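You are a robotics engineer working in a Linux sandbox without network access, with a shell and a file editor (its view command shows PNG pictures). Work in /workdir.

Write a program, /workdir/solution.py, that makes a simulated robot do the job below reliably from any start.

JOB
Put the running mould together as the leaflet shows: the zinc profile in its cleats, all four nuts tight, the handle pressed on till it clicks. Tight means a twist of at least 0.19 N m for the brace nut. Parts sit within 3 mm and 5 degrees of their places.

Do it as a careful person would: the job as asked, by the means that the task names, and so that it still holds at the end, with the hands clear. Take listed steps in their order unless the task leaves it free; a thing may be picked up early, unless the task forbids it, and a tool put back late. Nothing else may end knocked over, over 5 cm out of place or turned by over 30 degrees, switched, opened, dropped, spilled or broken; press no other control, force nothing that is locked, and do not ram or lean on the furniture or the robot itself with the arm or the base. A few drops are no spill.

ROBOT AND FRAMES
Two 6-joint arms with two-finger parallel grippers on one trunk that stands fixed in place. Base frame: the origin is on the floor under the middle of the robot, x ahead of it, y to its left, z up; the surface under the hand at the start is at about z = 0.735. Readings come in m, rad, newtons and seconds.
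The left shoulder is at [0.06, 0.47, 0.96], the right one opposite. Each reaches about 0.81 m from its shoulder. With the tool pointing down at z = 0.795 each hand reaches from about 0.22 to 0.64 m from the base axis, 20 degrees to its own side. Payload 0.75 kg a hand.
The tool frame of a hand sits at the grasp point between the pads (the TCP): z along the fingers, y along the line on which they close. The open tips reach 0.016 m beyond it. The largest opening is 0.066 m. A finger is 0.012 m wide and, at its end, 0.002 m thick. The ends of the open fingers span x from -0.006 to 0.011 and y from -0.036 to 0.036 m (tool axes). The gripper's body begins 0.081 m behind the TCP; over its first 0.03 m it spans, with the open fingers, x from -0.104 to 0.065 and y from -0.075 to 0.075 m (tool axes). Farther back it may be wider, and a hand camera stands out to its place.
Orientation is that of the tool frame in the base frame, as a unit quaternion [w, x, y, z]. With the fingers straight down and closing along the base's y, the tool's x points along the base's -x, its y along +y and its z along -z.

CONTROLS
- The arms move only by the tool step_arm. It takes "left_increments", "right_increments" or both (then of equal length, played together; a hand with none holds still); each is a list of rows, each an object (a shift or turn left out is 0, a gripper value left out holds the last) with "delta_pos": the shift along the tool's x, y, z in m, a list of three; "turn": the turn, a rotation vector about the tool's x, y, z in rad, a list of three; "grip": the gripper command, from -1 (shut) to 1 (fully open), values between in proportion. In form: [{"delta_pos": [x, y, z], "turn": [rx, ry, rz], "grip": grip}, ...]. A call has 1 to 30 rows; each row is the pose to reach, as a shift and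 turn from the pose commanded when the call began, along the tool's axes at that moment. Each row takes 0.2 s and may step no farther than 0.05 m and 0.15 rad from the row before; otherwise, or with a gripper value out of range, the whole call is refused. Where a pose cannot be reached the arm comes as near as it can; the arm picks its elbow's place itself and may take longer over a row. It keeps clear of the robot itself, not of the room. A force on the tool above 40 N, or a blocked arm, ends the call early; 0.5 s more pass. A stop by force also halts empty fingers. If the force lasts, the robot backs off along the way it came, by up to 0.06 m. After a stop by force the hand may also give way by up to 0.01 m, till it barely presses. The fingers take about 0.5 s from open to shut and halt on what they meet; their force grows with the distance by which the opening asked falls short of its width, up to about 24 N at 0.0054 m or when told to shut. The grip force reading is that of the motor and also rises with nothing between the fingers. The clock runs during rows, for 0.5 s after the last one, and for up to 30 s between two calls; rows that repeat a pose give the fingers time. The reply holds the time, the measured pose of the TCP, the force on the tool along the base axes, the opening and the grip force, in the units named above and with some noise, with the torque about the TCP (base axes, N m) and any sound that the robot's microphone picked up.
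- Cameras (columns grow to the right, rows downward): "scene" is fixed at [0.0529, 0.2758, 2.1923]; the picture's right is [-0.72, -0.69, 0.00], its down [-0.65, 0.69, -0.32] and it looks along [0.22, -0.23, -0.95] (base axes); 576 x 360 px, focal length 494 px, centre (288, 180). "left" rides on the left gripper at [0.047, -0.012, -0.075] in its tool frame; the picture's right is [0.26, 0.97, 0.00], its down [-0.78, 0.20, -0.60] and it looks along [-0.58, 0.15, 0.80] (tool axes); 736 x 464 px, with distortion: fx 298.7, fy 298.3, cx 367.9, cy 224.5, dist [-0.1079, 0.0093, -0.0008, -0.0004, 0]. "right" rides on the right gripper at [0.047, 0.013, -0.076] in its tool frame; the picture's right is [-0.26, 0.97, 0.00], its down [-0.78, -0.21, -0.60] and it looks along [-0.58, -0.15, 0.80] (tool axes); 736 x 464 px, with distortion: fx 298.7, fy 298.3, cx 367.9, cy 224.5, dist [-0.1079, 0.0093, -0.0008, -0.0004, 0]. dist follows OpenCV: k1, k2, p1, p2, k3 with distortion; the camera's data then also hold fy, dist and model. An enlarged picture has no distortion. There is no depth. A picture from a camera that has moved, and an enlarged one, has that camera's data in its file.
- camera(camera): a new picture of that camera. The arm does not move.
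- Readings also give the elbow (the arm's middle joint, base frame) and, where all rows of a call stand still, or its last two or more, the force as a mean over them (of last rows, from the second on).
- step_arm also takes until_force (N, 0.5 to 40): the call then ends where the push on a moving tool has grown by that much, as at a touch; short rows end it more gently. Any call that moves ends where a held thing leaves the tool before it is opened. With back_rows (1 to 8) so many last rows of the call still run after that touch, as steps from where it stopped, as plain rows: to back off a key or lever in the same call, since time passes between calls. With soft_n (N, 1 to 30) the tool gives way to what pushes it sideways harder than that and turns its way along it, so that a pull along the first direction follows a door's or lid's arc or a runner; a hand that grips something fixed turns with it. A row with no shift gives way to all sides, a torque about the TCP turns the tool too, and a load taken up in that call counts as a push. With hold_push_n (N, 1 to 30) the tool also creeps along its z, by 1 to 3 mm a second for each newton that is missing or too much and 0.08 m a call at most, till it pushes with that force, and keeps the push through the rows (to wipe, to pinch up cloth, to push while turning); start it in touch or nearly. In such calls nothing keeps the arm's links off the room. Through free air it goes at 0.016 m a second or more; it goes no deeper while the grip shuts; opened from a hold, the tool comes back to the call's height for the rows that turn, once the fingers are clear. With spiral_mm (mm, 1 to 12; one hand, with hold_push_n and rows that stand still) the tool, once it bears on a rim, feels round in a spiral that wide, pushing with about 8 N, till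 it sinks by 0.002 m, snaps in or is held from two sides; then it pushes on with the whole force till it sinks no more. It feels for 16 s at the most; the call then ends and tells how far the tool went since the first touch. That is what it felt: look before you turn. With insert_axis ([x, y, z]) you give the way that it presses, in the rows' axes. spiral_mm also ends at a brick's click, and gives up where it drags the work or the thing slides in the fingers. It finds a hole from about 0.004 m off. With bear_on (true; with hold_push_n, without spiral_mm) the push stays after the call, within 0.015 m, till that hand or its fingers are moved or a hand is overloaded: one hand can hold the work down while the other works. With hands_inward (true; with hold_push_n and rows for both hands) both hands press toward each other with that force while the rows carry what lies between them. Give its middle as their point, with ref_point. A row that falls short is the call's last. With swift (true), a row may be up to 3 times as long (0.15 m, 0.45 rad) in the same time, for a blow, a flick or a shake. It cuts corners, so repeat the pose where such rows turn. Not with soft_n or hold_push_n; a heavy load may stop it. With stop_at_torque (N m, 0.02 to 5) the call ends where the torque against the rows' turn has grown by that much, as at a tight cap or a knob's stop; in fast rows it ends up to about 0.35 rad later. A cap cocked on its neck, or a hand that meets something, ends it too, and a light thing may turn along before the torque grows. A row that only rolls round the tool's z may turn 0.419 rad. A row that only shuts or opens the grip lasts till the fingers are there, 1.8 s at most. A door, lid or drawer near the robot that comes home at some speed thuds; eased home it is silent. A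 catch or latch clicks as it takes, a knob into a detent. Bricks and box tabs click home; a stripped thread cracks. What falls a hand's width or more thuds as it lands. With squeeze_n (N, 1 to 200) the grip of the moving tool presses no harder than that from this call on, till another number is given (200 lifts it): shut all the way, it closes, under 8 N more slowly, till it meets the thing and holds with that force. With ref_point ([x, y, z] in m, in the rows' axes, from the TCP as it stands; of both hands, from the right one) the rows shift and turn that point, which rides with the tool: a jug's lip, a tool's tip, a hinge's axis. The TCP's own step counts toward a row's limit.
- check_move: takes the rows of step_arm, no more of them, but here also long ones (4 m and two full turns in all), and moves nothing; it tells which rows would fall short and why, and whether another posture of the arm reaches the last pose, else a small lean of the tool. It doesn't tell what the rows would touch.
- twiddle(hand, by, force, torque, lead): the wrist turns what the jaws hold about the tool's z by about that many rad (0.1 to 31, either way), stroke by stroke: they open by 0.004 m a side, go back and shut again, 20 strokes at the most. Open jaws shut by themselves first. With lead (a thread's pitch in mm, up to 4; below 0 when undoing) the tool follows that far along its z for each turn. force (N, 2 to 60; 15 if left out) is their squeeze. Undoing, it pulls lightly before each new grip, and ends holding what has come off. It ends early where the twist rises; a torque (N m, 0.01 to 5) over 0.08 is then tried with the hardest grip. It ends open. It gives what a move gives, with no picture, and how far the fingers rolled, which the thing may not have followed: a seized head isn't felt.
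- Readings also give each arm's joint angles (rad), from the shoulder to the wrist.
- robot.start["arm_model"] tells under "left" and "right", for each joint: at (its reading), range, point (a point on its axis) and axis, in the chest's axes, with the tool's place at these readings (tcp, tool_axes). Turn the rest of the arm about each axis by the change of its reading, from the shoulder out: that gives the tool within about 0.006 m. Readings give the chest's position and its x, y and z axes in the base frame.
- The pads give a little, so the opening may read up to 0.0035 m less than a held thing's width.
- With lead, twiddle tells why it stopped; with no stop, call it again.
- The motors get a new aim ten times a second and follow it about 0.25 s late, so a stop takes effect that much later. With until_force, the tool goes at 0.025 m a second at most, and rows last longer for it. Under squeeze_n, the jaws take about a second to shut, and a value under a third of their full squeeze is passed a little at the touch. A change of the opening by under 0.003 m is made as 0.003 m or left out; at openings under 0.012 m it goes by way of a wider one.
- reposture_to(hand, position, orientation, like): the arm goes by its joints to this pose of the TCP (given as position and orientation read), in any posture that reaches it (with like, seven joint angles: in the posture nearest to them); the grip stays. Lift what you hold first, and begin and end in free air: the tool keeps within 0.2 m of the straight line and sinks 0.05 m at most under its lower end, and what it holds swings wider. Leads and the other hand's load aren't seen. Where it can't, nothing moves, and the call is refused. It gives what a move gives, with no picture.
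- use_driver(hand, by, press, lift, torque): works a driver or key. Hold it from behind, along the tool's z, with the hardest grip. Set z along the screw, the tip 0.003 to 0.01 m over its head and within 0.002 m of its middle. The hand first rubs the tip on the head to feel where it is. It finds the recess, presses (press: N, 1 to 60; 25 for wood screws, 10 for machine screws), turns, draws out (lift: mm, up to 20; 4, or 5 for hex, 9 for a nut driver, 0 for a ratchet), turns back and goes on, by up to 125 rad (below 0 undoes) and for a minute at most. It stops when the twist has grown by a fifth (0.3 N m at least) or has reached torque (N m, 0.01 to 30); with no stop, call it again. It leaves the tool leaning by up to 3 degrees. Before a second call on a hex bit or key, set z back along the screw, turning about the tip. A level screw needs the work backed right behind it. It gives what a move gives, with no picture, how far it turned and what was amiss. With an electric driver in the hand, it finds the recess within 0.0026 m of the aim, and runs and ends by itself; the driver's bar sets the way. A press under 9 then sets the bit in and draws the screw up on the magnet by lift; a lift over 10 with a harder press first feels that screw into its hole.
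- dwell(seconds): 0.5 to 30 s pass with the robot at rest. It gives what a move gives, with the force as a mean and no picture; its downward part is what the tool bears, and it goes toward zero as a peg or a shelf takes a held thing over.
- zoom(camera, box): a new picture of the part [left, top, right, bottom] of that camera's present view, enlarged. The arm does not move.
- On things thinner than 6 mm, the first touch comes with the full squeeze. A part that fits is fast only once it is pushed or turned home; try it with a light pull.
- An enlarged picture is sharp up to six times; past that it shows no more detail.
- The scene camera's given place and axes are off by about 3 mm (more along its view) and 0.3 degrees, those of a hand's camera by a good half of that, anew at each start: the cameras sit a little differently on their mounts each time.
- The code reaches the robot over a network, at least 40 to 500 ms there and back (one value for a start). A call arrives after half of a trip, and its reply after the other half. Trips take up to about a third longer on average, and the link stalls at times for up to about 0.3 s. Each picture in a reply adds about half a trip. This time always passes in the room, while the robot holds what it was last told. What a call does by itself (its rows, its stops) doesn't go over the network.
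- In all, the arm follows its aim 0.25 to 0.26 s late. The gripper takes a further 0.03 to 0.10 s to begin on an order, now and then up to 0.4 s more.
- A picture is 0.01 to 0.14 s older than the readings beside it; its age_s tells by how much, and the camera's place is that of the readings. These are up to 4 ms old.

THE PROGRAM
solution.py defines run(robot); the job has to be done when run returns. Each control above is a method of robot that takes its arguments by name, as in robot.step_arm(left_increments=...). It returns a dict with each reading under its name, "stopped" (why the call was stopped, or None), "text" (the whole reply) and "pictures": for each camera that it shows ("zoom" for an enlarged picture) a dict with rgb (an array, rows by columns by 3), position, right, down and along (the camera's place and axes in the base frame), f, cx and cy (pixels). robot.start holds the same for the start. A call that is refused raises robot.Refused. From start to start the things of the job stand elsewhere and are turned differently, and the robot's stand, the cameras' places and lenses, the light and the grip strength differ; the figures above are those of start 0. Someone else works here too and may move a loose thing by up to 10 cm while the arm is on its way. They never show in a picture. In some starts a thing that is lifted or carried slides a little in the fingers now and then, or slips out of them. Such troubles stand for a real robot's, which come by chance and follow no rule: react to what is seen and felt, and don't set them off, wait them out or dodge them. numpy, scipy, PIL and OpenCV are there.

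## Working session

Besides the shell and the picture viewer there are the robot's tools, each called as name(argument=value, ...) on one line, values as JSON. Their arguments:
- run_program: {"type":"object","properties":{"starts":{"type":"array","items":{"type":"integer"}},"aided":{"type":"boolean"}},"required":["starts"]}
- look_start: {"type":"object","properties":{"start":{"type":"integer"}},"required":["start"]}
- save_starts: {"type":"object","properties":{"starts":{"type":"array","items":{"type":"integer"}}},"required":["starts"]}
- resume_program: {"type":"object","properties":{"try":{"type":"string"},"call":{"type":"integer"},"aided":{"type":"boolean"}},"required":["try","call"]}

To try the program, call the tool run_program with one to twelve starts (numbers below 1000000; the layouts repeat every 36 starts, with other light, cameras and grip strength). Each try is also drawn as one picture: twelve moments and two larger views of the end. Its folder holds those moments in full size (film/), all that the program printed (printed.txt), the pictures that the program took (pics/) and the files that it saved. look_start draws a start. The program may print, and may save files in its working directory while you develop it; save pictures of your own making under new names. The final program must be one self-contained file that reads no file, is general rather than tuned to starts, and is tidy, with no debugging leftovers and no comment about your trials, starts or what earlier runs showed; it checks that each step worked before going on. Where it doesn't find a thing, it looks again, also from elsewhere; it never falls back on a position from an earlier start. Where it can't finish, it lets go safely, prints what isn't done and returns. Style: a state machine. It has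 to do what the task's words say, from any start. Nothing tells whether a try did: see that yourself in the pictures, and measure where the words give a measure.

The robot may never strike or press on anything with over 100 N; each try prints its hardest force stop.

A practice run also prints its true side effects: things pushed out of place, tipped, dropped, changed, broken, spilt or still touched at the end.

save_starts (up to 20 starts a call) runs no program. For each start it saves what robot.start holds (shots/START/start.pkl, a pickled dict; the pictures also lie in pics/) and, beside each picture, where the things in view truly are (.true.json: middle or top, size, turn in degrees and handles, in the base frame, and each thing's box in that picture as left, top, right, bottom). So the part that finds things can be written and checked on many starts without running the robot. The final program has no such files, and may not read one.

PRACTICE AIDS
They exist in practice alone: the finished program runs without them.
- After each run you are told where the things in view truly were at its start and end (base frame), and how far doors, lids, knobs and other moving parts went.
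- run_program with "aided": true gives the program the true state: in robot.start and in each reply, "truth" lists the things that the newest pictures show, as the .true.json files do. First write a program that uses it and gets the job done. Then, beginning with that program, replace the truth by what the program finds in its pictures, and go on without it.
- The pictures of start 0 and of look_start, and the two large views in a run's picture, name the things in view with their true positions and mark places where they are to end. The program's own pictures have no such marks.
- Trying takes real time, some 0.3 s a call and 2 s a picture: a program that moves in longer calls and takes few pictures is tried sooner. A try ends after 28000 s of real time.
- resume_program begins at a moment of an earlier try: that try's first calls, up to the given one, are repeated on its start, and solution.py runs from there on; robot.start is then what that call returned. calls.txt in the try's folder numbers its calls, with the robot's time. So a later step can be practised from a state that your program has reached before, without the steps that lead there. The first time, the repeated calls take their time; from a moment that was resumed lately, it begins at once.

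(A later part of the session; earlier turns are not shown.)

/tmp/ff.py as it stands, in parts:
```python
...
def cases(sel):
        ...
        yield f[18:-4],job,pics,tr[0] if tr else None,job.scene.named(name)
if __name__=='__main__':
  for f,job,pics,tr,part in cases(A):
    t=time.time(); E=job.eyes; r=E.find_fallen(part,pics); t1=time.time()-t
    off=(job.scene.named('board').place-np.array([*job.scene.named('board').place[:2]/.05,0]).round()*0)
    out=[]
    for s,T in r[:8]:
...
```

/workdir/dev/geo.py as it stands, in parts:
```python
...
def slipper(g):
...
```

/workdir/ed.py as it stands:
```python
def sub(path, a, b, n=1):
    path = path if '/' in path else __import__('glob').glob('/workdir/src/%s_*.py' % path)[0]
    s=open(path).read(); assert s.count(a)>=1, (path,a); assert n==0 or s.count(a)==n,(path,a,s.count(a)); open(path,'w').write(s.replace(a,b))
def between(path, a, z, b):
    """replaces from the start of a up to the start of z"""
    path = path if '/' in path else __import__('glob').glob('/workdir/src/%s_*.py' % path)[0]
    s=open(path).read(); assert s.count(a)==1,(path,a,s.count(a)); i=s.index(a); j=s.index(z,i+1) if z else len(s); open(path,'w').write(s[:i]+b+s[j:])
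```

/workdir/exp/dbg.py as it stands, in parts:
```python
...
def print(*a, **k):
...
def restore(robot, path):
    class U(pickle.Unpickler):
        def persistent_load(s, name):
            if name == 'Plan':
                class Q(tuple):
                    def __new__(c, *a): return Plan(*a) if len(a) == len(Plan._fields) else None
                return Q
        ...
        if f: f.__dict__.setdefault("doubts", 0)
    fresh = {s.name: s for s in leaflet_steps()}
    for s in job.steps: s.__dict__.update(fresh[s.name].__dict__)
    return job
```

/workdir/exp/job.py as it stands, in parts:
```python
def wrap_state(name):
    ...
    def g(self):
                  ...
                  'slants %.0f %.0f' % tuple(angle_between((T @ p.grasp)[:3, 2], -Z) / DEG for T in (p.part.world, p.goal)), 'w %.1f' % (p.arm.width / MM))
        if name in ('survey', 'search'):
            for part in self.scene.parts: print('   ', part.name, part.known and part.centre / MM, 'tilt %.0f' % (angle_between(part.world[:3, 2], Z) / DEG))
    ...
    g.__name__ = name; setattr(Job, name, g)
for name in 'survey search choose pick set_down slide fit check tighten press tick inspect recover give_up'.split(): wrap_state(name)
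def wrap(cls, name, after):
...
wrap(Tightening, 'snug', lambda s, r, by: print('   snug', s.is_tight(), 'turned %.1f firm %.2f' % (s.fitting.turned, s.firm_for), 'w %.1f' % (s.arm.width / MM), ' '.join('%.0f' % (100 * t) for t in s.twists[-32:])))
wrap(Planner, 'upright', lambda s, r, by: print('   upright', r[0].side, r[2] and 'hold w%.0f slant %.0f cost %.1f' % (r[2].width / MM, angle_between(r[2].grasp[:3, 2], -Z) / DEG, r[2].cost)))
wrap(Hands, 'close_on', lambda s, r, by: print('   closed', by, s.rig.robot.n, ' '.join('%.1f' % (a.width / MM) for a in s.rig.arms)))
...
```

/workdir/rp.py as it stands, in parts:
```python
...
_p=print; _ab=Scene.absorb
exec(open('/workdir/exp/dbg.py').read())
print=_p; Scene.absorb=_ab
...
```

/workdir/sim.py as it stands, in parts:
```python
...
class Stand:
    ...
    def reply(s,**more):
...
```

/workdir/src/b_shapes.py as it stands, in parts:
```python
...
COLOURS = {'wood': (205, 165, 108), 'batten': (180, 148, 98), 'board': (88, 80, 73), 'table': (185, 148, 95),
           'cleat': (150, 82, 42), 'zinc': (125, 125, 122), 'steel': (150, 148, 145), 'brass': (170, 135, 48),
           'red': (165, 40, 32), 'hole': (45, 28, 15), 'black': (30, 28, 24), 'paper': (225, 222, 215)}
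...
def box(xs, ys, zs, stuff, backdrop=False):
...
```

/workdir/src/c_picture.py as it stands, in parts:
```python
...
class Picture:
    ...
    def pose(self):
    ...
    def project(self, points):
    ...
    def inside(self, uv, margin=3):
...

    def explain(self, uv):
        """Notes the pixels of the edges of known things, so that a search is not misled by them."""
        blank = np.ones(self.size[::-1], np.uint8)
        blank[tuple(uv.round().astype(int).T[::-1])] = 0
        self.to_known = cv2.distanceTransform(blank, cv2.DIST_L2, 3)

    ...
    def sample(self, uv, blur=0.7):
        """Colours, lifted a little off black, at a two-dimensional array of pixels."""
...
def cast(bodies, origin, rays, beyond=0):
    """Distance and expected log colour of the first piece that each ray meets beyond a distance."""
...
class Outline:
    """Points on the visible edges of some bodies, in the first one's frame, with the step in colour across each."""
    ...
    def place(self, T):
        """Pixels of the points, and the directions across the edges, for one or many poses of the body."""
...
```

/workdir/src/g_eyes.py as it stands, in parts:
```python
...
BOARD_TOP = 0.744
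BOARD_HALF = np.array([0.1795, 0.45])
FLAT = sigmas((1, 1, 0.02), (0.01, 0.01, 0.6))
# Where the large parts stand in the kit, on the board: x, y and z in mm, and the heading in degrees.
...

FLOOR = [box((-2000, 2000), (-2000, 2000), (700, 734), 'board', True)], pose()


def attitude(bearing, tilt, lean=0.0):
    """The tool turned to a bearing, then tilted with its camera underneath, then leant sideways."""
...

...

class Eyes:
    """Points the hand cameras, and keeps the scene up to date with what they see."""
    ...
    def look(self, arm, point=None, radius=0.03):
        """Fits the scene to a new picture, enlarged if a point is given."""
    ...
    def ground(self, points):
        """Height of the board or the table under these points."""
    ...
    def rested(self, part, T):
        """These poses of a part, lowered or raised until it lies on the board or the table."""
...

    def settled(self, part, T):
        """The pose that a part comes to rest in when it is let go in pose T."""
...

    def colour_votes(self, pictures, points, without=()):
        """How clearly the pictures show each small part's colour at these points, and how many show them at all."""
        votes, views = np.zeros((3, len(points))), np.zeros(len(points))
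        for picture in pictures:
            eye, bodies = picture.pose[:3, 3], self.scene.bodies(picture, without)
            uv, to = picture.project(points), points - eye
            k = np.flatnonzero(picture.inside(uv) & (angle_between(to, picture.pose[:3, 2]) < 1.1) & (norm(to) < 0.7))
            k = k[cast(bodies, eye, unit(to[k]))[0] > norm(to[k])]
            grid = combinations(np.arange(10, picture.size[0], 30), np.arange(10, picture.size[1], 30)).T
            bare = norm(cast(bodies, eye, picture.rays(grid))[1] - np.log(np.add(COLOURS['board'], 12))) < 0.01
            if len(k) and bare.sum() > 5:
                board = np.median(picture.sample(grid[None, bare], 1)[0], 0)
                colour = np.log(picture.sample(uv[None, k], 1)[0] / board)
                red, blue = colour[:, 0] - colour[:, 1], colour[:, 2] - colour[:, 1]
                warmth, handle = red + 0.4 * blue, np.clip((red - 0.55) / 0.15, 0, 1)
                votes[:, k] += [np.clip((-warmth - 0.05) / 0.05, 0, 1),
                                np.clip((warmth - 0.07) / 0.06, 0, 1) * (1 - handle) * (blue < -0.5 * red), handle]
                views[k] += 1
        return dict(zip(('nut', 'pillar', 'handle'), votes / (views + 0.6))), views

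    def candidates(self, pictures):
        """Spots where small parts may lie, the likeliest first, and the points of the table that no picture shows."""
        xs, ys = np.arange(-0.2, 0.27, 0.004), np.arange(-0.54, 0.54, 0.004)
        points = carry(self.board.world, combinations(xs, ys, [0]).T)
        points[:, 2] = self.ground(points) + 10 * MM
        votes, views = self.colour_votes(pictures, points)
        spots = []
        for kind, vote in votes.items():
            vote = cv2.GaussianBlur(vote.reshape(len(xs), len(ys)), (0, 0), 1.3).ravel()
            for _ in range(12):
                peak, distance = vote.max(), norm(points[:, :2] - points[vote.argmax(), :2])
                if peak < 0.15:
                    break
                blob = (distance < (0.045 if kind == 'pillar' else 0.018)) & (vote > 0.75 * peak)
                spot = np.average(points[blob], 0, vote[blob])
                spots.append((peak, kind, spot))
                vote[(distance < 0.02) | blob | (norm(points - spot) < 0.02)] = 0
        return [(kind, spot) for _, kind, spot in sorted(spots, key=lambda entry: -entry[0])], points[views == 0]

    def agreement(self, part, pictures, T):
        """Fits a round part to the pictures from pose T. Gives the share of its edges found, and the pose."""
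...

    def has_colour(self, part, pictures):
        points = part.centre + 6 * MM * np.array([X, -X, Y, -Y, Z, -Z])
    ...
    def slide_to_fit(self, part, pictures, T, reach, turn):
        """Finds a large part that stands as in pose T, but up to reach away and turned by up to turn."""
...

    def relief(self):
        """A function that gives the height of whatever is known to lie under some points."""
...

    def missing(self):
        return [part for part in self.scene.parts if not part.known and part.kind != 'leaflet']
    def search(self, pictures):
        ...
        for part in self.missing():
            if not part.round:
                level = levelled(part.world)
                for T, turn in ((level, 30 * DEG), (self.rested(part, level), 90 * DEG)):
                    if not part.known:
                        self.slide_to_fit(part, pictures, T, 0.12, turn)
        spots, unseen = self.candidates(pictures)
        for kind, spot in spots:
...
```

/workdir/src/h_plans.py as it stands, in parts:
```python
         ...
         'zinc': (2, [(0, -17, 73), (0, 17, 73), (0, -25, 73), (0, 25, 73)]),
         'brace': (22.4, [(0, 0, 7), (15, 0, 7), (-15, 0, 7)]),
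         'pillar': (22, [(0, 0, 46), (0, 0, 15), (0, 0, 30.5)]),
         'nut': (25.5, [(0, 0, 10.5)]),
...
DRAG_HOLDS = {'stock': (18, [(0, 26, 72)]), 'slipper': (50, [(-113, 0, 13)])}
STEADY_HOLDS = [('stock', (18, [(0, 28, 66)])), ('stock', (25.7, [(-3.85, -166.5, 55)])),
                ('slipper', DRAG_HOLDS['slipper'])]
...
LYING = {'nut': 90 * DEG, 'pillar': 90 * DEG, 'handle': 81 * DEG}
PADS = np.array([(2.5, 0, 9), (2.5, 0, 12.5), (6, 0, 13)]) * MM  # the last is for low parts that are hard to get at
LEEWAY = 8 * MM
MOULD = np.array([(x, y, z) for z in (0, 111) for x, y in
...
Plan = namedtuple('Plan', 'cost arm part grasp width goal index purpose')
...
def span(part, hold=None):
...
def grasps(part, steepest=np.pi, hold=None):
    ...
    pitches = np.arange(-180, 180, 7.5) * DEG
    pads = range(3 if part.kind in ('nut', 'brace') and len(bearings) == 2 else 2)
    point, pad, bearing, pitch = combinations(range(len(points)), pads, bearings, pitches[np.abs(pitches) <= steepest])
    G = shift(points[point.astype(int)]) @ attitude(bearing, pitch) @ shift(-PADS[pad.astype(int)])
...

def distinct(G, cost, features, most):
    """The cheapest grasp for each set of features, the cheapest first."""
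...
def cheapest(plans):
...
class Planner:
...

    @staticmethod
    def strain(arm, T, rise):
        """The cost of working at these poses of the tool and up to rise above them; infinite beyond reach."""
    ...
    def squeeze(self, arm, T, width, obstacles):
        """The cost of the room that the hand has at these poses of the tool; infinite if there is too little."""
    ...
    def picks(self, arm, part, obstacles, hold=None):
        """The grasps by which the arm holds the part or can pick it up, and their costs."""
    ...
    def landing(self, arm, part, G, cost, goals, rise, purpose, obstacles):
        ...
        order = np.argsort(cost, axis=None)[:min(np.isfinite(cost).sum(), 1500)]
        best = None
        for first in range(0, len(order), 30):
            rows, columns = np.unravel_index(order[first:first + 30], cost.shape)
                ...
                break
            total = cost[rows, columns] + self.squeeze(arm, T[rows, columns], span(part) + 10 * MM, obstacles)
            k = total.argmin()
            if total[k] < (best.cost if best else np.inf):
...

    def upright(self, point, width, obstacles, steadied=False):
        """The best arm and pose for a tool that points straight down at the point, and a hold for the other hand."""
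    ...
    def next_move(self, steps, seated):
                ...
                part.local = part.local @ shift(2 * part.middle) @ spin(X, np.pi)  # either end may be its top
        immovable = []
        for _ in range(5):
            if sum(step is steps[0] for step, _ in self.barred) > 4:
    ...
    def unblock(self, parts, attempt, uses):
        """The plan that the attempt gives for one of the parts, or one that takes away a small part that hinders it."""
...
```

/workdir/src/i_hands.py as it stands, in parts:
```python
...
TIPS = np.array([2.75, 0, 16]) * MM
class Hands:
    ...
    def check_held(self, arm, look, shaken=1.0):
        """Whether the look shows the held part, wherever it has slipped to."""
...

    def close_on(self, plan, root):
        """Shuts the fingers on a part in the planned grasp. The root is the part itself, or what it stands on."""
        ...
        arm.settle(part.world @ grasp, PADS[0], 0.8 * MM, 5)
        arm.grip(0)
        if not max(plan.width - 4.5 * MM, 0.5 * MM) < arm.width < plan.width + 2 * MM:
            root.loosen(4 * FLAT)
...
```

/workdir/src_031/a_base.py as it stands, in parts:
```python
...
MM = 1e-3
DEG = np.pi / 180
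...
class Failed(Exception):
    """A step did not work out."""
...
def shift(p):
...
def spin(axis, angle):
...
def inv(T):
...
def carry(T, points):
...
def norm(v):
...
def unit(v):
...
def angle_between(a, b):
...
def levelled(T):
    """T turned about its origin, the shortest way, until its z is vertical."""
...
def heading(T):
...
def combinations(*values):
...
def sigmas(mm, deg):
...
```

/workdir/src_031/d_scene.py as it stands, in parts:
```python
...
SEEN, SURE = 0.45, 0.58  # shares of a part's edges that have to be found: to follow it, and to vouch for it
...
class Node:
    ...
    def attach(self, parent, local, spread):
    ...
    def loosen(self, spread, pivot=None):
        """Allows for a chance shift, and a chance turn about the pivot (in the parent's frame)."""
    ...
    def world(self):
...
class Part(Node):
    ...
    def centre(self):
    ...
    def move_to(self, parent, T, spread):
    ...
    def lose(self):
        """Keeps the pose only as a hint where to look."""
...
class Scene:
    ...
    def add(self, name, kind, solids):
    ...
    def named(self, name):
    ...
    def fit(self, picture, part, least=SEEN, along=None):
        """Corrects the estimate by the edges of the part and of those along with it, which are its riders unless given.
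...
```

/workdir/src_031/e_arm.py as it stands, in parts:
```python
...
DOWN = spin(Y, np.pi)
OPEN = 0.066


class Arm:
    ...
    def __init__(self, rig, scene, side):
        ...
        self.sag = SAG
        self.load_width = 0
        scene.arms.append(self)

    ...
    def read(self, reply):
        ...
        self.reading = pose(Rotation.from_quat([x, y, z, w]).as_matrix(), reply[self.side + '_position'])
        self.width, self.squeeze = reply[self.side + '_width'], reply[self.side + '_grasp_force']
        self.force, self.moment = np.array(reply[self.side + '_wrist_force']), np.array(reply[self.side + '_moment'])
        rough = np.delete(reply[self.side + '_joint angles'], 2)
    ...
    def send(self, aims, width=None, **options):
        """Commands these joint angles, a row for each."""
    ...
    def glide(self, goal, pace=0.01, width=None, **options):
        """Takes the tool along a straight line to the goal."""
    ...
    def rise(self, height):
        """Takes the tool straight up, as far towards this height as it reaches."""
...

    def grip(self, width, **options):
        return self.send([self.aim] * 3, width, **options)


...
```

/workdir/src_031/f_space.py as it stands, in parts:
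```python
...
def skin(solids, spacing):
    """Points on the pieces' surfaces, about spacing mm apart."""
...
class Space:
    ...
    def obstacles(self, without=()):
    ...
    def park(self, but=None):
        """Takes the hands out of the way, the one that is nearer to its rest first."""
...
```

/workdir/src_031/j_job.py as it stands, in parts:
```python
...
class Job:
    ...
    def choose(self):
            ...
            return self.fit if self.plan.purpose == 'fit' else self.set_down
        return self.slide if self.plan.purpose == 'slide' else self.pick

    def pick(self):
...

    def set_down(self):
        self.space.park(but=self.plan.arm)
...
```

```bash
cd /workdir && cat /tmp/rc.py; python - <<'E'
from ed import *
between('g',"    def colour_votes(","    def has_colour(",'''    def colour_votes(self, pictures, points, without=()):
        """How clearly the pictures show each small part's colour at these points, and how many show them at all."""
        votes, views = np.zeros((3, len(points))), np.zeros(len(points))
        plain = np.log(np.add(COLOURS['board'], 12))
        for picture in pictures:
            eye, bodies = picture.pose[:3, 3], self.scene.bodies(picture, without)
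            uv, to = picture.project(points), points - eye
            k = np.flatnonzero(picture.inside(uv) & (angle_between(to, picture.pose[:3, 2]) < 1.1) & (norm(to) < 0.7))
            depth, expected = cast(bodies, eye, unit(to[k]))
            k = k[(depth > norm(to[k])) & (tints(expected - plain).max(0) < 0.9)]
            grid = combinations(np.arange(10, picture.size[0], 30), np.arange(10, picture.size[1], 30)).T
            bare = norm(cast(bodies, eye, picture.rays(grid))[1] - plain) < 0.01
            if len(k) and bare.sum() > 5:
                board = np.median(picture.sample(grid[None, bare], 1)[0], 0)
                votes[:, k] += tints(np.log(picture.sample(uv[None, k], 1)[0] / board))
                views[k] += 1
        return dict(zip(('nut', 'pillar', 'handle'), votes / (views + 0.6))), views

    def candidates(self, pictures):
        """Spots where small parts may lie, the likeliest first, and the points of the table that no picture shows."""
        xs, ys = np.arange(-0.2, 0.27, 0.004), np.arange(-0.54, 0.54, 0.004)
        points = carry(self.board.world, combinations(xs, ys, [0]).T)
        points[:, 2] = self.relief()(points) + 10 * MM
        votes, views = self.colour_votes(pictures, points)
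        spots = []
        for kind, vote in votes.items():
            vote = cv2.GaussianBlur(vote.reshape(len(xs), len(ys)), (0, 0), 1.3).ravel()
            for _ in range(12):
                peak, distance = vote.max(), norm(points[:, :2] - points[vote.argmax(), :2])
                if peak < 0.15:
                    break
                blob = (distance < (0.045 if kind == 'pillar' else 0.018)) & (vote > 0.75 * peak)
                spot = np.average(points[blob], 0, vote[blob])
                spots.append((peak, kind, spot))
                vote[(distance < 0.02) | blob | (norm(points - spot) < 0.02)] = 0
        return [(kind, spot) for _, kind, spot in sorted(spots, key=lambda entry: -entry[0])], points[views == 0]

    def agreement(self, part, pictures, T):
        """Fits a part to the pictures from pose T. Gives the share of its edges found, and the pose."""
        for spread in (sigmas((2, 2, 1), 5), sigmas(1, 3)) if part.round else (sigmas(5, 6), sigmas(2, 3)):
            part.move_to(self.board, T, spread)
            shares = [self.scene.fit(picture, part, 0.3) for picture in pictures]
            T = part.world
        return np.mean([s for s in shares if s is not None] or [0]), T

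    def guesses(self, part, pictures, spot, postures, reach, step):
        """The likeliest poses of a part that rests within reach of the spot, one for each tilt and bearing."""
        places = spot * (1, 1, 0) + combinations(*[np.arange(-reach, reach + MM, step)] * 2, [0]).T
        under, ranked = self.relief([part]), []
        points = skin(part.solids, 8) - part.middle
        for tilt, bearing in postures:
            turn = spin(Z, bearing * DEG) @ spin(Y, tilt * DEG)
            heights = (under(places[:, None] + carry(turn, points)) - carry(turn, points)[:, 2]).max(1)
            poses = shift(places + np.outer(heights, Z)) @ turn @ shift(-part.middle)
            body, scores = (part.solids, poses[len(poses) // 2]), np.zeros(len(poses))
            for picture in pictures:
                outline = Outline(picture, [body], self.scene.bodies(picture, [part]) if part.round else [FLOOR], 70)
                if len(outline) > 11:
                    scores += outline.scores(poses, 0.7 * step * picture.focal[0] / norm(spot - picture.pose[:3, 3]))
            ranked.append((scores.max(), poses[scores.argmax()]))
        return [T for _, T in sorted(ranked, key=lambda entry: -entry[0])]

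    def lay_down(self, part, T):
        """Takes a part to rest in pose T, and to stand flat on the board or the table if it nearly does."""
        if part.kind in ('pillar', 'brace') and T[2, 2] < -0.2:
            T = T @ shift(part.middle) @ spin(X, np.pi) @ shift(-part.middle)
        flat = self.settled(part, T)
        if angle_between(T[:3, 2], Z) < (7 if part.round else 2) * DEG and abs(T[2, 3] - flat[2, 3]) < 3 * MM:
            part.move_to(self.board, flat, sigmas((1, 1, 0.2), (0.2, 0.2, 1)))
        else:
            part.move_to(self.board, T, sigmas(1, 2))

    def recognise(self, part, pictures, spot):
        """Finds how a round part lies near the spot: in its usual posture, in any other, or end for end."""
        usual = [(81, a) for a in range(0, 360, 15)] if part.kind == 'handle' else [(0, 0)]
        every = [(tilt, a) for tilt in range(0, 91 if part.kind == 'pillar' else 181, 15)
                 for a in np.linspace(0, 360, int(23 * np.sin(tilt * DEG)) + 1, endpoint=False)]
        best, reach = (0, None), 0.021 if part.kind == 'pillar' else 0.015

        def candidates():
            yield from self.guesses(part, pictures, spot, usual, reach, 3 * MM)[:5]
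            yield from self.guesses(part, pictures, spot, every, reach, 3 * MM)[:20]
            for flip, along in itertools.product((np.pi, 0), (-5, 0, 5)):
                yield best[1] @ shift(part.middle + along * MM * Z) @ spin(X, flip) @ shift(-part.middle)

        for T in candidates():
            best = max(self.agreement(part, pictures, T), best, key=lambda entry: entry[0])
            if best[0] > 0.83:
                break
        self.lay_down(part, best[1])
        part.known = best[0] > SURE

    def find_fallen(self, part, pictures):
        """Finds a long part around where it was last: straight below, toppled or leaning, turned, or rolled."""
        hint, spot, best = levelled(part.world), np.r_[part.centre[:2], BOARD_TOP], (0, 0, None)
        tilts = (0, 12, -12, 24, -24, 40, -40) if part.kind == 'brace' else (0, *range(-105, 106, 15))
        for picture in pictures:
            picture.explain([self.scene.outline(picture, [other], 3000).place(other.world)[0]
                             for other in self.scene.parts if other.known])

        def candidates():
            yield from (shift(-drop * Z) @ hint for drop in np.arange(0, hint[2, 3] - BOARD_TOP + 0.012, 0.012))
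            for turns in (range(-42, 43, 7), range(49, 140 if part.kind == 'brace' else 315, 7)):
                postures = itertools.product(set(tilts), heading(hint) / DEG + np.array(turns))
                yield from self.guesses(part, pictures, spot, postures, 0.112, 8 * MM)[:10]
                for roll in (-60, -30, 30, 60) if part.kind == 'brace' else ():
                    yield best[2] @ shift(part.middle) @ spin(X, roll * DEG) @ shift(-part.middle)

        for T in candidates():
            share, T = self.agreement(part, pictures, T)
            outlines = [self.scene.outline(picture, [part]) for picture in pictures]
            novelty = np.mean([outline.scores(T[None], 2)[0] for outline in outlines if len(outline) > 11] or [0])
            best = max((share + novelty, novelty, T), best, key=lambda entry: entry[0])
            if best[0] > (1.55 if part.kind == 'brace' else 1.3):
                break
        self.lay_down(part, best[2])
        part.known = best[0] > 1.05 and best[1] > 0.35
        return best

''')
between('g',"    def relief(self):","    def missing(self):","")
sub('g',"""    def settled(self, part, T):""","""    def relief(self, without=()):
        \"\"\"A function that gives the height of whatever is known to lie under some points.\"\"\"
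        cell, corner, counts, eye = 0.003, np.array([0.05, -0.8]), np.array([300, 540]), np.array([0.5, 0, 100])
        cells = np.indices(counts).reshape(2, -1).T
        rays = unit(np.c_[corner + cell * cells, np.full(len(cells), BOARD_TOP)] - eye)
        depth = cast(self.space.obstacles(without)[1:], eye, rays)[0]
        heights = np.maximum(eye[2] + depth * rays[:, 2], self.board.place[2] - 9 * MM).reshape(counts)

        def under(points):
            index = np.clip(((points[..., :2] - corner) / cell + 0.5).astype(int), 0, counts - 1)
            return heights[index[..., 0], index[..., 1]]

        return under

    def settled(self, part, T):""")
sub('g',"""FLOOR = [box((-2000, 2000), (-2000, 2000), (700, 734), 'board', True)], pose()


def attitude(""","""def attitude(""")
sub('g',"""FLAT = sigmas(""","""FLOOR = [box((-2000, 2000), (-2000, 2000), (700, 734), 'board', True)], pose()
FLAT = sigmas(""")
sub('g',"""class Eyes:""","""def tints(colours):
    \"\"\"How much these log colours, taken against the board's, are like those of a nut, a pillar and the handle.\"\"\"
    red, blue = colours[:, 0] - colours[:, 1], colours[:, 2] - colours[:, 1]
    warmth, handle = red + 0.4 * blue, np.clip((red - 0.55) / 0.15, 0, 1)
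    return np.array([np.clip((-warmth - 0.05) / 0.05, 0, 1),
                     np.clip((warmth - 0.07) / 0.06, 0, 1) * (1 - handle) * (blue < -0.5 * red), handle])


class Eyes:""")
sub('g',"""            if not part.round:
                level = levelled(part.world)
                for T, turn in ((level, 30 * DEG), (self.rested(part, level), 90 * DEG)):
                    if not part.known:
                        self.slide_to_fit(part, pictures, T, 0.12, turn)
""","""            if part.kind == 'slipper':
                for turn in (30 * DEG, 90 * DEG):
                    if not part.known:
                        self.slide_to_fit(part, pictures, self.rested(part, levelled(part.world)), 0.12, turn)
            elif not part.round:
                hint = part.world
                self.find_fallen(part, pictures)
                if not part.known:
                    part.attach(None, hint, np.zeros(6))
""")
sub('c',"""    def explain(self, uv):""","""    def explain(self, edges):""")
sub('c',"""blank[tuple(uv.round().astype(int).T[::-1])] = 0""","""blank[tuple(np.concatenate(edges).round().astype(int).T[::-1])] = 0""")
E
python - <<'E'
s=open('/tmp/ff.py').read()
s=s[:s.index("if __name__")]+'''if __name__=='__main__':
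  for f,job,pics,tr,part in cases(A):
    t=time.time(); E=job.eyes; b=E.find_fallen(part,pics); T=part.world
    _p(f,'%.0fs'%(time.time()-t),part.known,'q %.2f nov %.2f'%b[:2],'err',carry(T,part.middle)/MM-np.array(tr['centre'])*1000,'tilt %.0f'%(angle_between(T[:3,2],Z)/DEG),tr['tilt'],flush=True)
'''
open('/tmp/ff.py','w').write(s)
E
(OMP_NUM_THREADS=1 python /tmp/ff.py long short > /tmp/ffA.txt 2>&1 &); OMP_NUM_THREADS=1 timeout 570 python /tmp/ff.py stock zinc; cat /tmp/ffA.txt
```

```text
import sys; A=sys.argv[1:]
exec(open('/workdir/rp.py').read())
D=pickle.load(open('/workdir/recog.pkl','rb'))
def cases():
    for run,pics,parts in D:
        job=Job(Fake(pickle.load(open('/workdir/shots/0/start.pkl','rb')))); sc=job.scene; b=job.eyes.board
        B=shift((0.7,0,BOARD_TOP)); b.attach(None,B,sigmas(.01,.001)); b.known=True
        for i,T in parts.items():
            if i: sc.parts[i].attach(b,T,sigmas(.01,.001)); sc.parts[i].known=True
        for k in range(0,len(pics),2):
            ps=[]
            for d in pics[k:k+2]:
                p=Picture.__new__(Picture); p.__dict__.update(d); p.anchor=b; p.blurred={}; p.blockers=[(s,B@T) for s,T in d['blockers']]; ps.append(p)
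            d=pics[k]; part=min((p for p in sc.parts if p.round),key=lambda p:norm(np.cross(p.centre-B[:3,3]-d['eye'],d['ray'])))
            yield run,job,part,ps
if __name__=='__main__' or 1:
  rng=np.random.default_rng(int(A[0]))
  for run,job,part,ps in cases():
    T=part.world; tilt=angle_between(T[:3,2],Z)/DEG
    if part.kind!='nut' and len(A)<2 or tilt<5 and len(A)<2: continue
    c=part.centre; out=[]
    for rep in range(4 if len(A)<2 else 1):
        part.known=False; t0=time.time()
        job.eyes.recognise(part,ps,np.r_[c[:2]+rng.normal(0,.004,2),job.eyes.ground(c)+.01])
        sh=[job.scene.fit(p,part) for p in ps] if part.known else []
        out.append('t%.0f d%.0f %s %.0fs'%(angle_between(part.world[:3,2],Z)/DEG,norm(part.centre-c)/MM,'/'.join('%.2f'%(s or 0) for s in sh),time.time()-t0))
    part.move_to(job.eyes.board,T,sigmas(.01,.001))
    print(run[4:],part.kind,'%.0f'%tilt,' | '.join(out),flush=True)
start0/cp152_zinc 19s True q 1.71 nov 0.71 err [ 0.2 -2.7  0. ] tilt 90 90
start0/cp172_stock 21s True q 1.47 nov 0.58 err [-0.  -4.  -0.8] tilt 102 103
start12/cp152_zinc 20s True q 1.54 nov 0.57 err [ 2.3  3.4 -0.5] tilt 78 78
start12/cp176_stock 2s True q 1.36 nov 0.54 err [ 2.2  3.6 -0.1] tilt 0 0
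start14/cp148_stock 102s True q 1.30 nov 0.51 err [ 0.5  1.7 -0.6] tilt 61 60
start2/cp150_zinc 64s True q 1.15 nov 0.38 err [-2.4  0.8  0.3] tilt 2 2
start2/cp174_stock 28s True q 1.42 nov 0.56 err [-2.   0.7 -0.5] tilt 103 104
start21/cp161_stock 86s True q 1.24 nov 0.50 err [ 1.6 -3.  -1.8] tilt 90 90
start27/cp146_stock 5s True q 1.41 nov 0.57 err [ 1.4 -1.2 -2. ] tilt 0 2
start27/cp167_zinc 16s True q 1.75 nov 0.75 err [ 0.1 -0.1 -0.3] tilt 91 90
start4/cp147_stock 25s True q 1.36 nov 0.54 err [3.8 2.7 0.6] tilt 67 67
start7/cp153_zinc 17s True q 1.65 nov 0.66 err [-3.5  0.5  0.4] tilt 90 90
start7/cp173_stock 3s True q 1.45 nov 0.59 err [-3.4 -0.1 -0.1] tilt 0 0
start0/cp108_long 3s True q 1.79 nov 0.79 err [ 0.9 -2.   0.3] tilt 0 0
start0/cp127_short 1s True q 1.65 nov 0.71 err [ 1.3 -2.1  0. ] tilt 1 0
start12/cp105_long 27s True q 1.64 nov 0.67 err [1.6 3.4 0.2] tilt 0 180
start12/cp129_short 3s True q 1.65 nov 0.69 err [ 0.8  3.4 -0.6] tilt 10 12
start14/cp105_long 1s True q 1.62 nov 0.71 err [-2.1  3.4 -0.6] tilt 1 0
start14/cp127_short 12s True q 1.60 nov 0.63 err [-0.6  2.2 -0.6] tilt 35 142
start2/cp106_long 3s True q 1.64 nov 0.68 err [-3.6  0.7  0. ] tilt 0 0
start2/cp126_short 2s True q 1.57 nov 0.67 err [-3.4  1.1  0.5] tilt 10 10
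start21/cp103_long 3s True q 1.59 nov 0.66 err [ 0.4 -2.3 -0.2] tilt 6 6
start21/cp125_short 5s True q 1.62 nov 0.68 err [ 0.4 -2.2 -0.5] tilt 12 12
start27/cp104_long 1s True q 1.63 nov 0.69 err [-0.2  1.4  0.1] tilt 1 0
start27/cp126_short 5s True q 1.70 nov 0.74 err [ 0.5  0.6 -0.2] tilt 1 0
start4/cp103_long 4s True q 1.69 nov 0.71 err [4.2 3.6 0.2] tilt 1 0
start4/cp124_short 4s True q 1.62 nov 0.66 err [3.8 3.4 0.3] tilt 14 14
start7/cp108_long 4s True q 1.61 nov 0.67 err [-2.7 -0.  -0.7] tilt 19 20
start7/cp130_short 1s True q 1.64 nov 0.70 err [-3.2  0.6 -0.3] tilt 1 0
```

```bash
cd /workdir && grep -n "\.squeeze\b" src/*.py | grep -v "self.squeeze(" ; grep -n "\.grip(" src/*.py | grep "=" ; python - <<'E'
from ed import *
sub('g',"""        part.known = best[0] > 1.05 and best[1] > 0.35
        return best
""","""        if best[0] < 1.05 or best[1] < 0.3:
            part.local = inv(self.board.world) @ hint
            part.lose()
""")
sub('g',"""                hint = part.world
                self.find_fallen(part, pictures)
                if not part.known:
                    part.attach(None, hint, np.zeros(6))
""","""                self.find_fallen(part, pictures)
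""")
sub('e',"""        self.width, self.squeeze = reply[self.side + '_width'], reply[self.side + '_grasp_force']
""","""        self.width = reply[self.side + '_width']
""")
sub('e',"""        self.load_width = 0
""","""        self.load_width, self.squeeze = 0, UNLIMITED
""")
sub('e',"""    def grip(self, width, **options):
        return self.send([self.aim] * 3, width, **options)
""","""    def grip(self, width, squeeze=UNLIMITED):
        options = {} if squeeze == self.squeeze else {'squeeze_n': squeeze}
        self.squeeze = squeeze
        self.send([self.aim] * 3, width, **options)
""")
sub('e',"""OPEN = 0.066
""","""OPEN, UNLIMITED = 0.066, 200  # the widest opening, and the squeeze that lifts any limit on it
""")
sub('h',"""         'brace': (22.4, [(0, 0, 7), (15, 0, 7), (-15, 0, 7)]),
""","""         'brace': (22.4, [(x, 0, 7) for x in (0, 15, -15, 35, -35, 55, -55)]),
""")
sub('h',"""STEADY_HOLDS =""","""HINGES = {'stock': (6, [(0, -100, 97), (0, -158, 97)]), 'zinc': (26, [(0, 52, 92)])}  # for standing them up again
STEADY_HOLDS =""")
sub('h',"""PADS = np.array([(2.5, 0, 9), (2.5, 0, 12.5), (6, 0, 13)]) * MM  # the last is for low parts that are hard to get at
""","""# Where the pads may take a part: well in, near the tips, at a corner for low parts, and at their very end for flat ones.
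PADS = np.array([(2.5, 0, 9), (2.5, 0, 12.5), (6, 0, 13), (2.5, 0, 18.5)]) * MM
""")
sub('h',"""    if not part.round:
        bearings = np.array([90, -90] if part.kind in ('stock', 'zinc') else [0, 180]) * DEG
""","""    hinged = hold in HINGES.values()
    if not part.round:
        bearings = np.array([90, -90] if part.kind in ('stock', 'zinc') and not hinged else [0, 180]) * DEG
""")
sub('h',"""    pads = range(3 if part.kind in ('nut', 'brace') and len(bearings) == 2 else 2)
""","""    pads = range(4 if hinged else 3 if part.kind in ('nut', 'brace') and len(bearings) == 2 else 2)
""")
sub('h',"""def distinct(G""","""def righted(part, point, share=1.0):
    \"\"\"The pose of a toppled part once it has swung this share of the way up, about its foot below the point.\"\"\"
    foot, up = carry(part.world, point * (1, 1, 0)), part.world[:3, 2]
    return shift(foot) @ spin(unit(np.cross(up, Z)), share * angle_between(up, Z)) @ shift(-foot) @ part.world


def distinct(G""")
sub('h',"""            total = cost[rows, columns] + self.squeeze(arm, T[rows, columns], span(part) + 10 * MM, obstacles)
""","""            total = cost[rows, columns] + self.squeeze(arm, T[rows, columns], width + 10 * MM, obstacles)
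""")
sub('h',"""        best = None
        for first in range(0, len(order), 30):""","""        best, width = None, arm.width if part.held and part.kind in HINGES else span(part)
        for first in range(0, len(order), 30):""")
sub('h',"""    def upright(self, point,""","""    def raising(self, part):
        \"\"\"The best plan that takes a toppled part by its top and swings it upright, or None.\"\"\"
        (width, points), plans = HINGES[part.kind], []
        for arm in self.rig.arms:
            G, cost = self.picks(arm, part, self.space.obstacles(), HINGES[part.kind])
            for k in np.argsort(cost)[:20]:
                point = min(np.array(points) * MM, key=lambda point: norm(point - G[k, :3, 3]))
                way = carry(righted(part, point, np.linspace(0, 1, 6)), point) - carry(part.world, point)
                T = shift(way) @ part.world @ G[k]
                extra = self.strain(arm, T, 0.045) + self.squeeze(arm, T, width * MM, self.space.obstacles([part]))
                plans.append(Plan(cost[k] + extra[1:].max(), arm, part, G[k], width * MM, point, 0, 'raise'))
        return cheapest(plan for plan in plans if np.isfinite(plan.cost))

    def upright(self, point,""")
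sub('h',"""        immovable = []
        for _ in range(5):""","""        part = self.scene.named(steps[0].part)
        if part.kind in HINGES and part.world[2, 2] < np.cos(25 * DEG):
            return self.unblock([part], self.raising, [(step, self.slipper.world) for step in steps])
        immovable = []
        for _ in range(5):""")
sub('i',"""    def close_on(self, plan, root):""","""    def close_on(self, plan, root, squeeze=UNLIMITED):""")
sub('i',"""        arm.grip(0)
        if not max(plan.width""","""        clearance = carry(arm.tool, TIPS)[2] - self.eyes.ground(arm.tool[:3, 3])
        if plan.purpose == 'raise' and clearance < 6 * MM:
            arm.glide(shift(-(clearance + 2.5 * MM) * Z) @ arm.tool)
        arm.grip(0, squeeze)
        if not max(plan.width""")
sub('i',"""    @staticmethod
    def take(arm, part):""","""    def stand_up(self, plan):
        \"\"\"Swings a toppled part upright in a grip so light that it turns between the pads, and lifts it.\"\"\"
        arm, part, point = plan.arm, plan.part, plan.goal
        self.close_on(plan, part, 7)
        poses = righted(part, point, np.linspace(0, 1, 9))
        hinge, arm.load_width = carry(inv(arm.tool) @ part.world, point), arm.width
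        for T, tool in zip(poses[1:], shift(carry(poses[1:], point) - carry(part.world, point)) @ arm.tool):
            arm.glide(tool)
            part.move_to(arm.hand, shift(carry(arm.tool, hinge) - carry(T, point)) @ T, sigmas(1.5, 2))
        arm.grip(0)
        arm.rise(0.045)
        part.loosen(sigmas(0, (0, 8, 0)), hinge)
        part.askew = part.kind == 'stock'
        if self.check_held(arm, self.eyes.look(arm)) is False:
            raise Failed('the %s does not hang upright' % part.name)

    @staticmethod
    def take(arm, part):""")
sub('j',"""        return self.slide if self.plan.purpose == 'slide' else self.pick
""","""        return {'slide': self.slide, 'raise': self.stand_up}.get(self.plan.purpose, self.pick)
""")
sub('j',"""    def set_down(self):""","""    def stand_up(self):
        self.space.park(but=self.plan.arm)
        self.hands.stand_up(self.plan)
        return self.choose

    def set_down(self):""")
sub('exp/job.py',"'survey search choose pick set_down","'survey search choose pick stand_up set_down")
sub('exp/job.py',"""        if name in ('survey', 'search'):""","""        if name == 'choose' and p and r.__name__ == 'stand_up': print('   PLAN raise', p.part.name, p.arm.side, '%.1f' % p.cost, p.goal / MM, 'slant %.0f' % (angle_between((p.part.world @ p.grasp)[:3, 2], -Z) / DEG), carry(inv(p.grasp), p.goal) / MM)
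        if name == 'stand_up': print('   hangs', p.part.centre / MM, 'tilt %.0f' % (angle_between(p.part.world[:3, 2], Z) / DEG), 'w %.1f' % (p.arm.width / MM))
        if name in ('survey', 'search'):""")
sub('exp/dbg.py',"""    fresh = {s.name""","""    for a in job.rig.arms: a.squeeze = UNLIMITED; a.view.__dict__.setdefault('to_known', None)
    fresh = {s.name""")
E
cat > /tmp/ff2.py <<'E'
__name__='x'; exec(open('/tmp/ff.py').read())
for f,job,pics,tr,part in cases(A):
    if not 25<tr['tilt']: continue
    job.eyes.find_fallen(part,pics); t=time.time()
    pickle.dump(part.world,open('/tmp/pose_%s.pkl'%f.replace('/','_'),'wb'))
    p=job.planner.raising(part)
    _p(f,tr['centre'],tr['tilt'],p and (p.arm.side,round(p.cost,1),p.goal/MM,'slant %.0f'%(angle_between((part.world@p.grasp)[:3,2],-Z)/DEG),carry(inv(p.grasp),p.goal)/MM),'%.0fs'%(time.time()-t),flush=True)
E
(OMP_NUM_THREADS=1 python /tmp/ff2.py zinc > /tmp/ffA.txt 2>&1 &); OMP_NUM_THREADS=1 timeout 570 python /tmp/ff2.py stock; cat /tmp/ffA.txt
```

```text
src/e_arm.py:89:        self.width, self.squeeze = reply[self.side + '_width'], reply[self.side + '_grasp_force']
start0/cp172_stock [0.546, -0.358, 0.765] 103 ('right', np.float64(0.8), array([   0., -100.,   97.]), 'slant 5', array([2.5, 0. , 9. ])) 0s
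start14/cp148_stock [0.446, -0.246, 0.781] 60 ('right', np.float64(0.3), array([   0., -158.,   97.]), 'slant 1', array([2.5, 0. , 9. ])) 0s
start2/cp174_stock [0.548, -0.208, 0.764] 104 ('right', np.float64(1.6), array([   0., -100.,   97.]), 'slant 9', array([ 2.5,  0. , 12.5])) 0s
start21/cp161_stock [0.579, -0.286, 0.767] 90 ('right', np.float64(1.0), array([   0., -100.,   97.]), 'slant 9', array([2.5, 0. , 9. ])) 0s
start4/cp147_stock [0.451, -0.31, 0.777] 67 ('right', np.float64(0.2), array([   0., -158.,   97.]), 'slant 1', array([2.5, 0. , 9. ])) 0s
start0/cp152_zinc [0.254, -0.17, 0.745] 90 ('right', np.float64(1.0), array([ 0., 52., 92.]), 'slant 15', array([ 2.5,  0. , 12.5])) 0s
start12/cp152_zinc [0.464, -0.236, 0.758] 78 ('right', np.float64(4.3), array([ 0., 52., 92.]), 'slant 3', array([ 2.5,  0. , 18.5])) 0s
start27/cp167_zinc [0.342, -0.387, 0.745] 90 ('right', np.float64(4.5), array([ 0., 52., 92.]), 'slant 1', array([ 2.5,  0. , 18.5])) 0s
start7/cp153_zinc [0.417, -0.223, 0.745] 90 ('right', np.float64(4.3), array([ 0., 52., 92.]), 'slant 0', array([ 2.5,  0. , 18.5])) 0s
```

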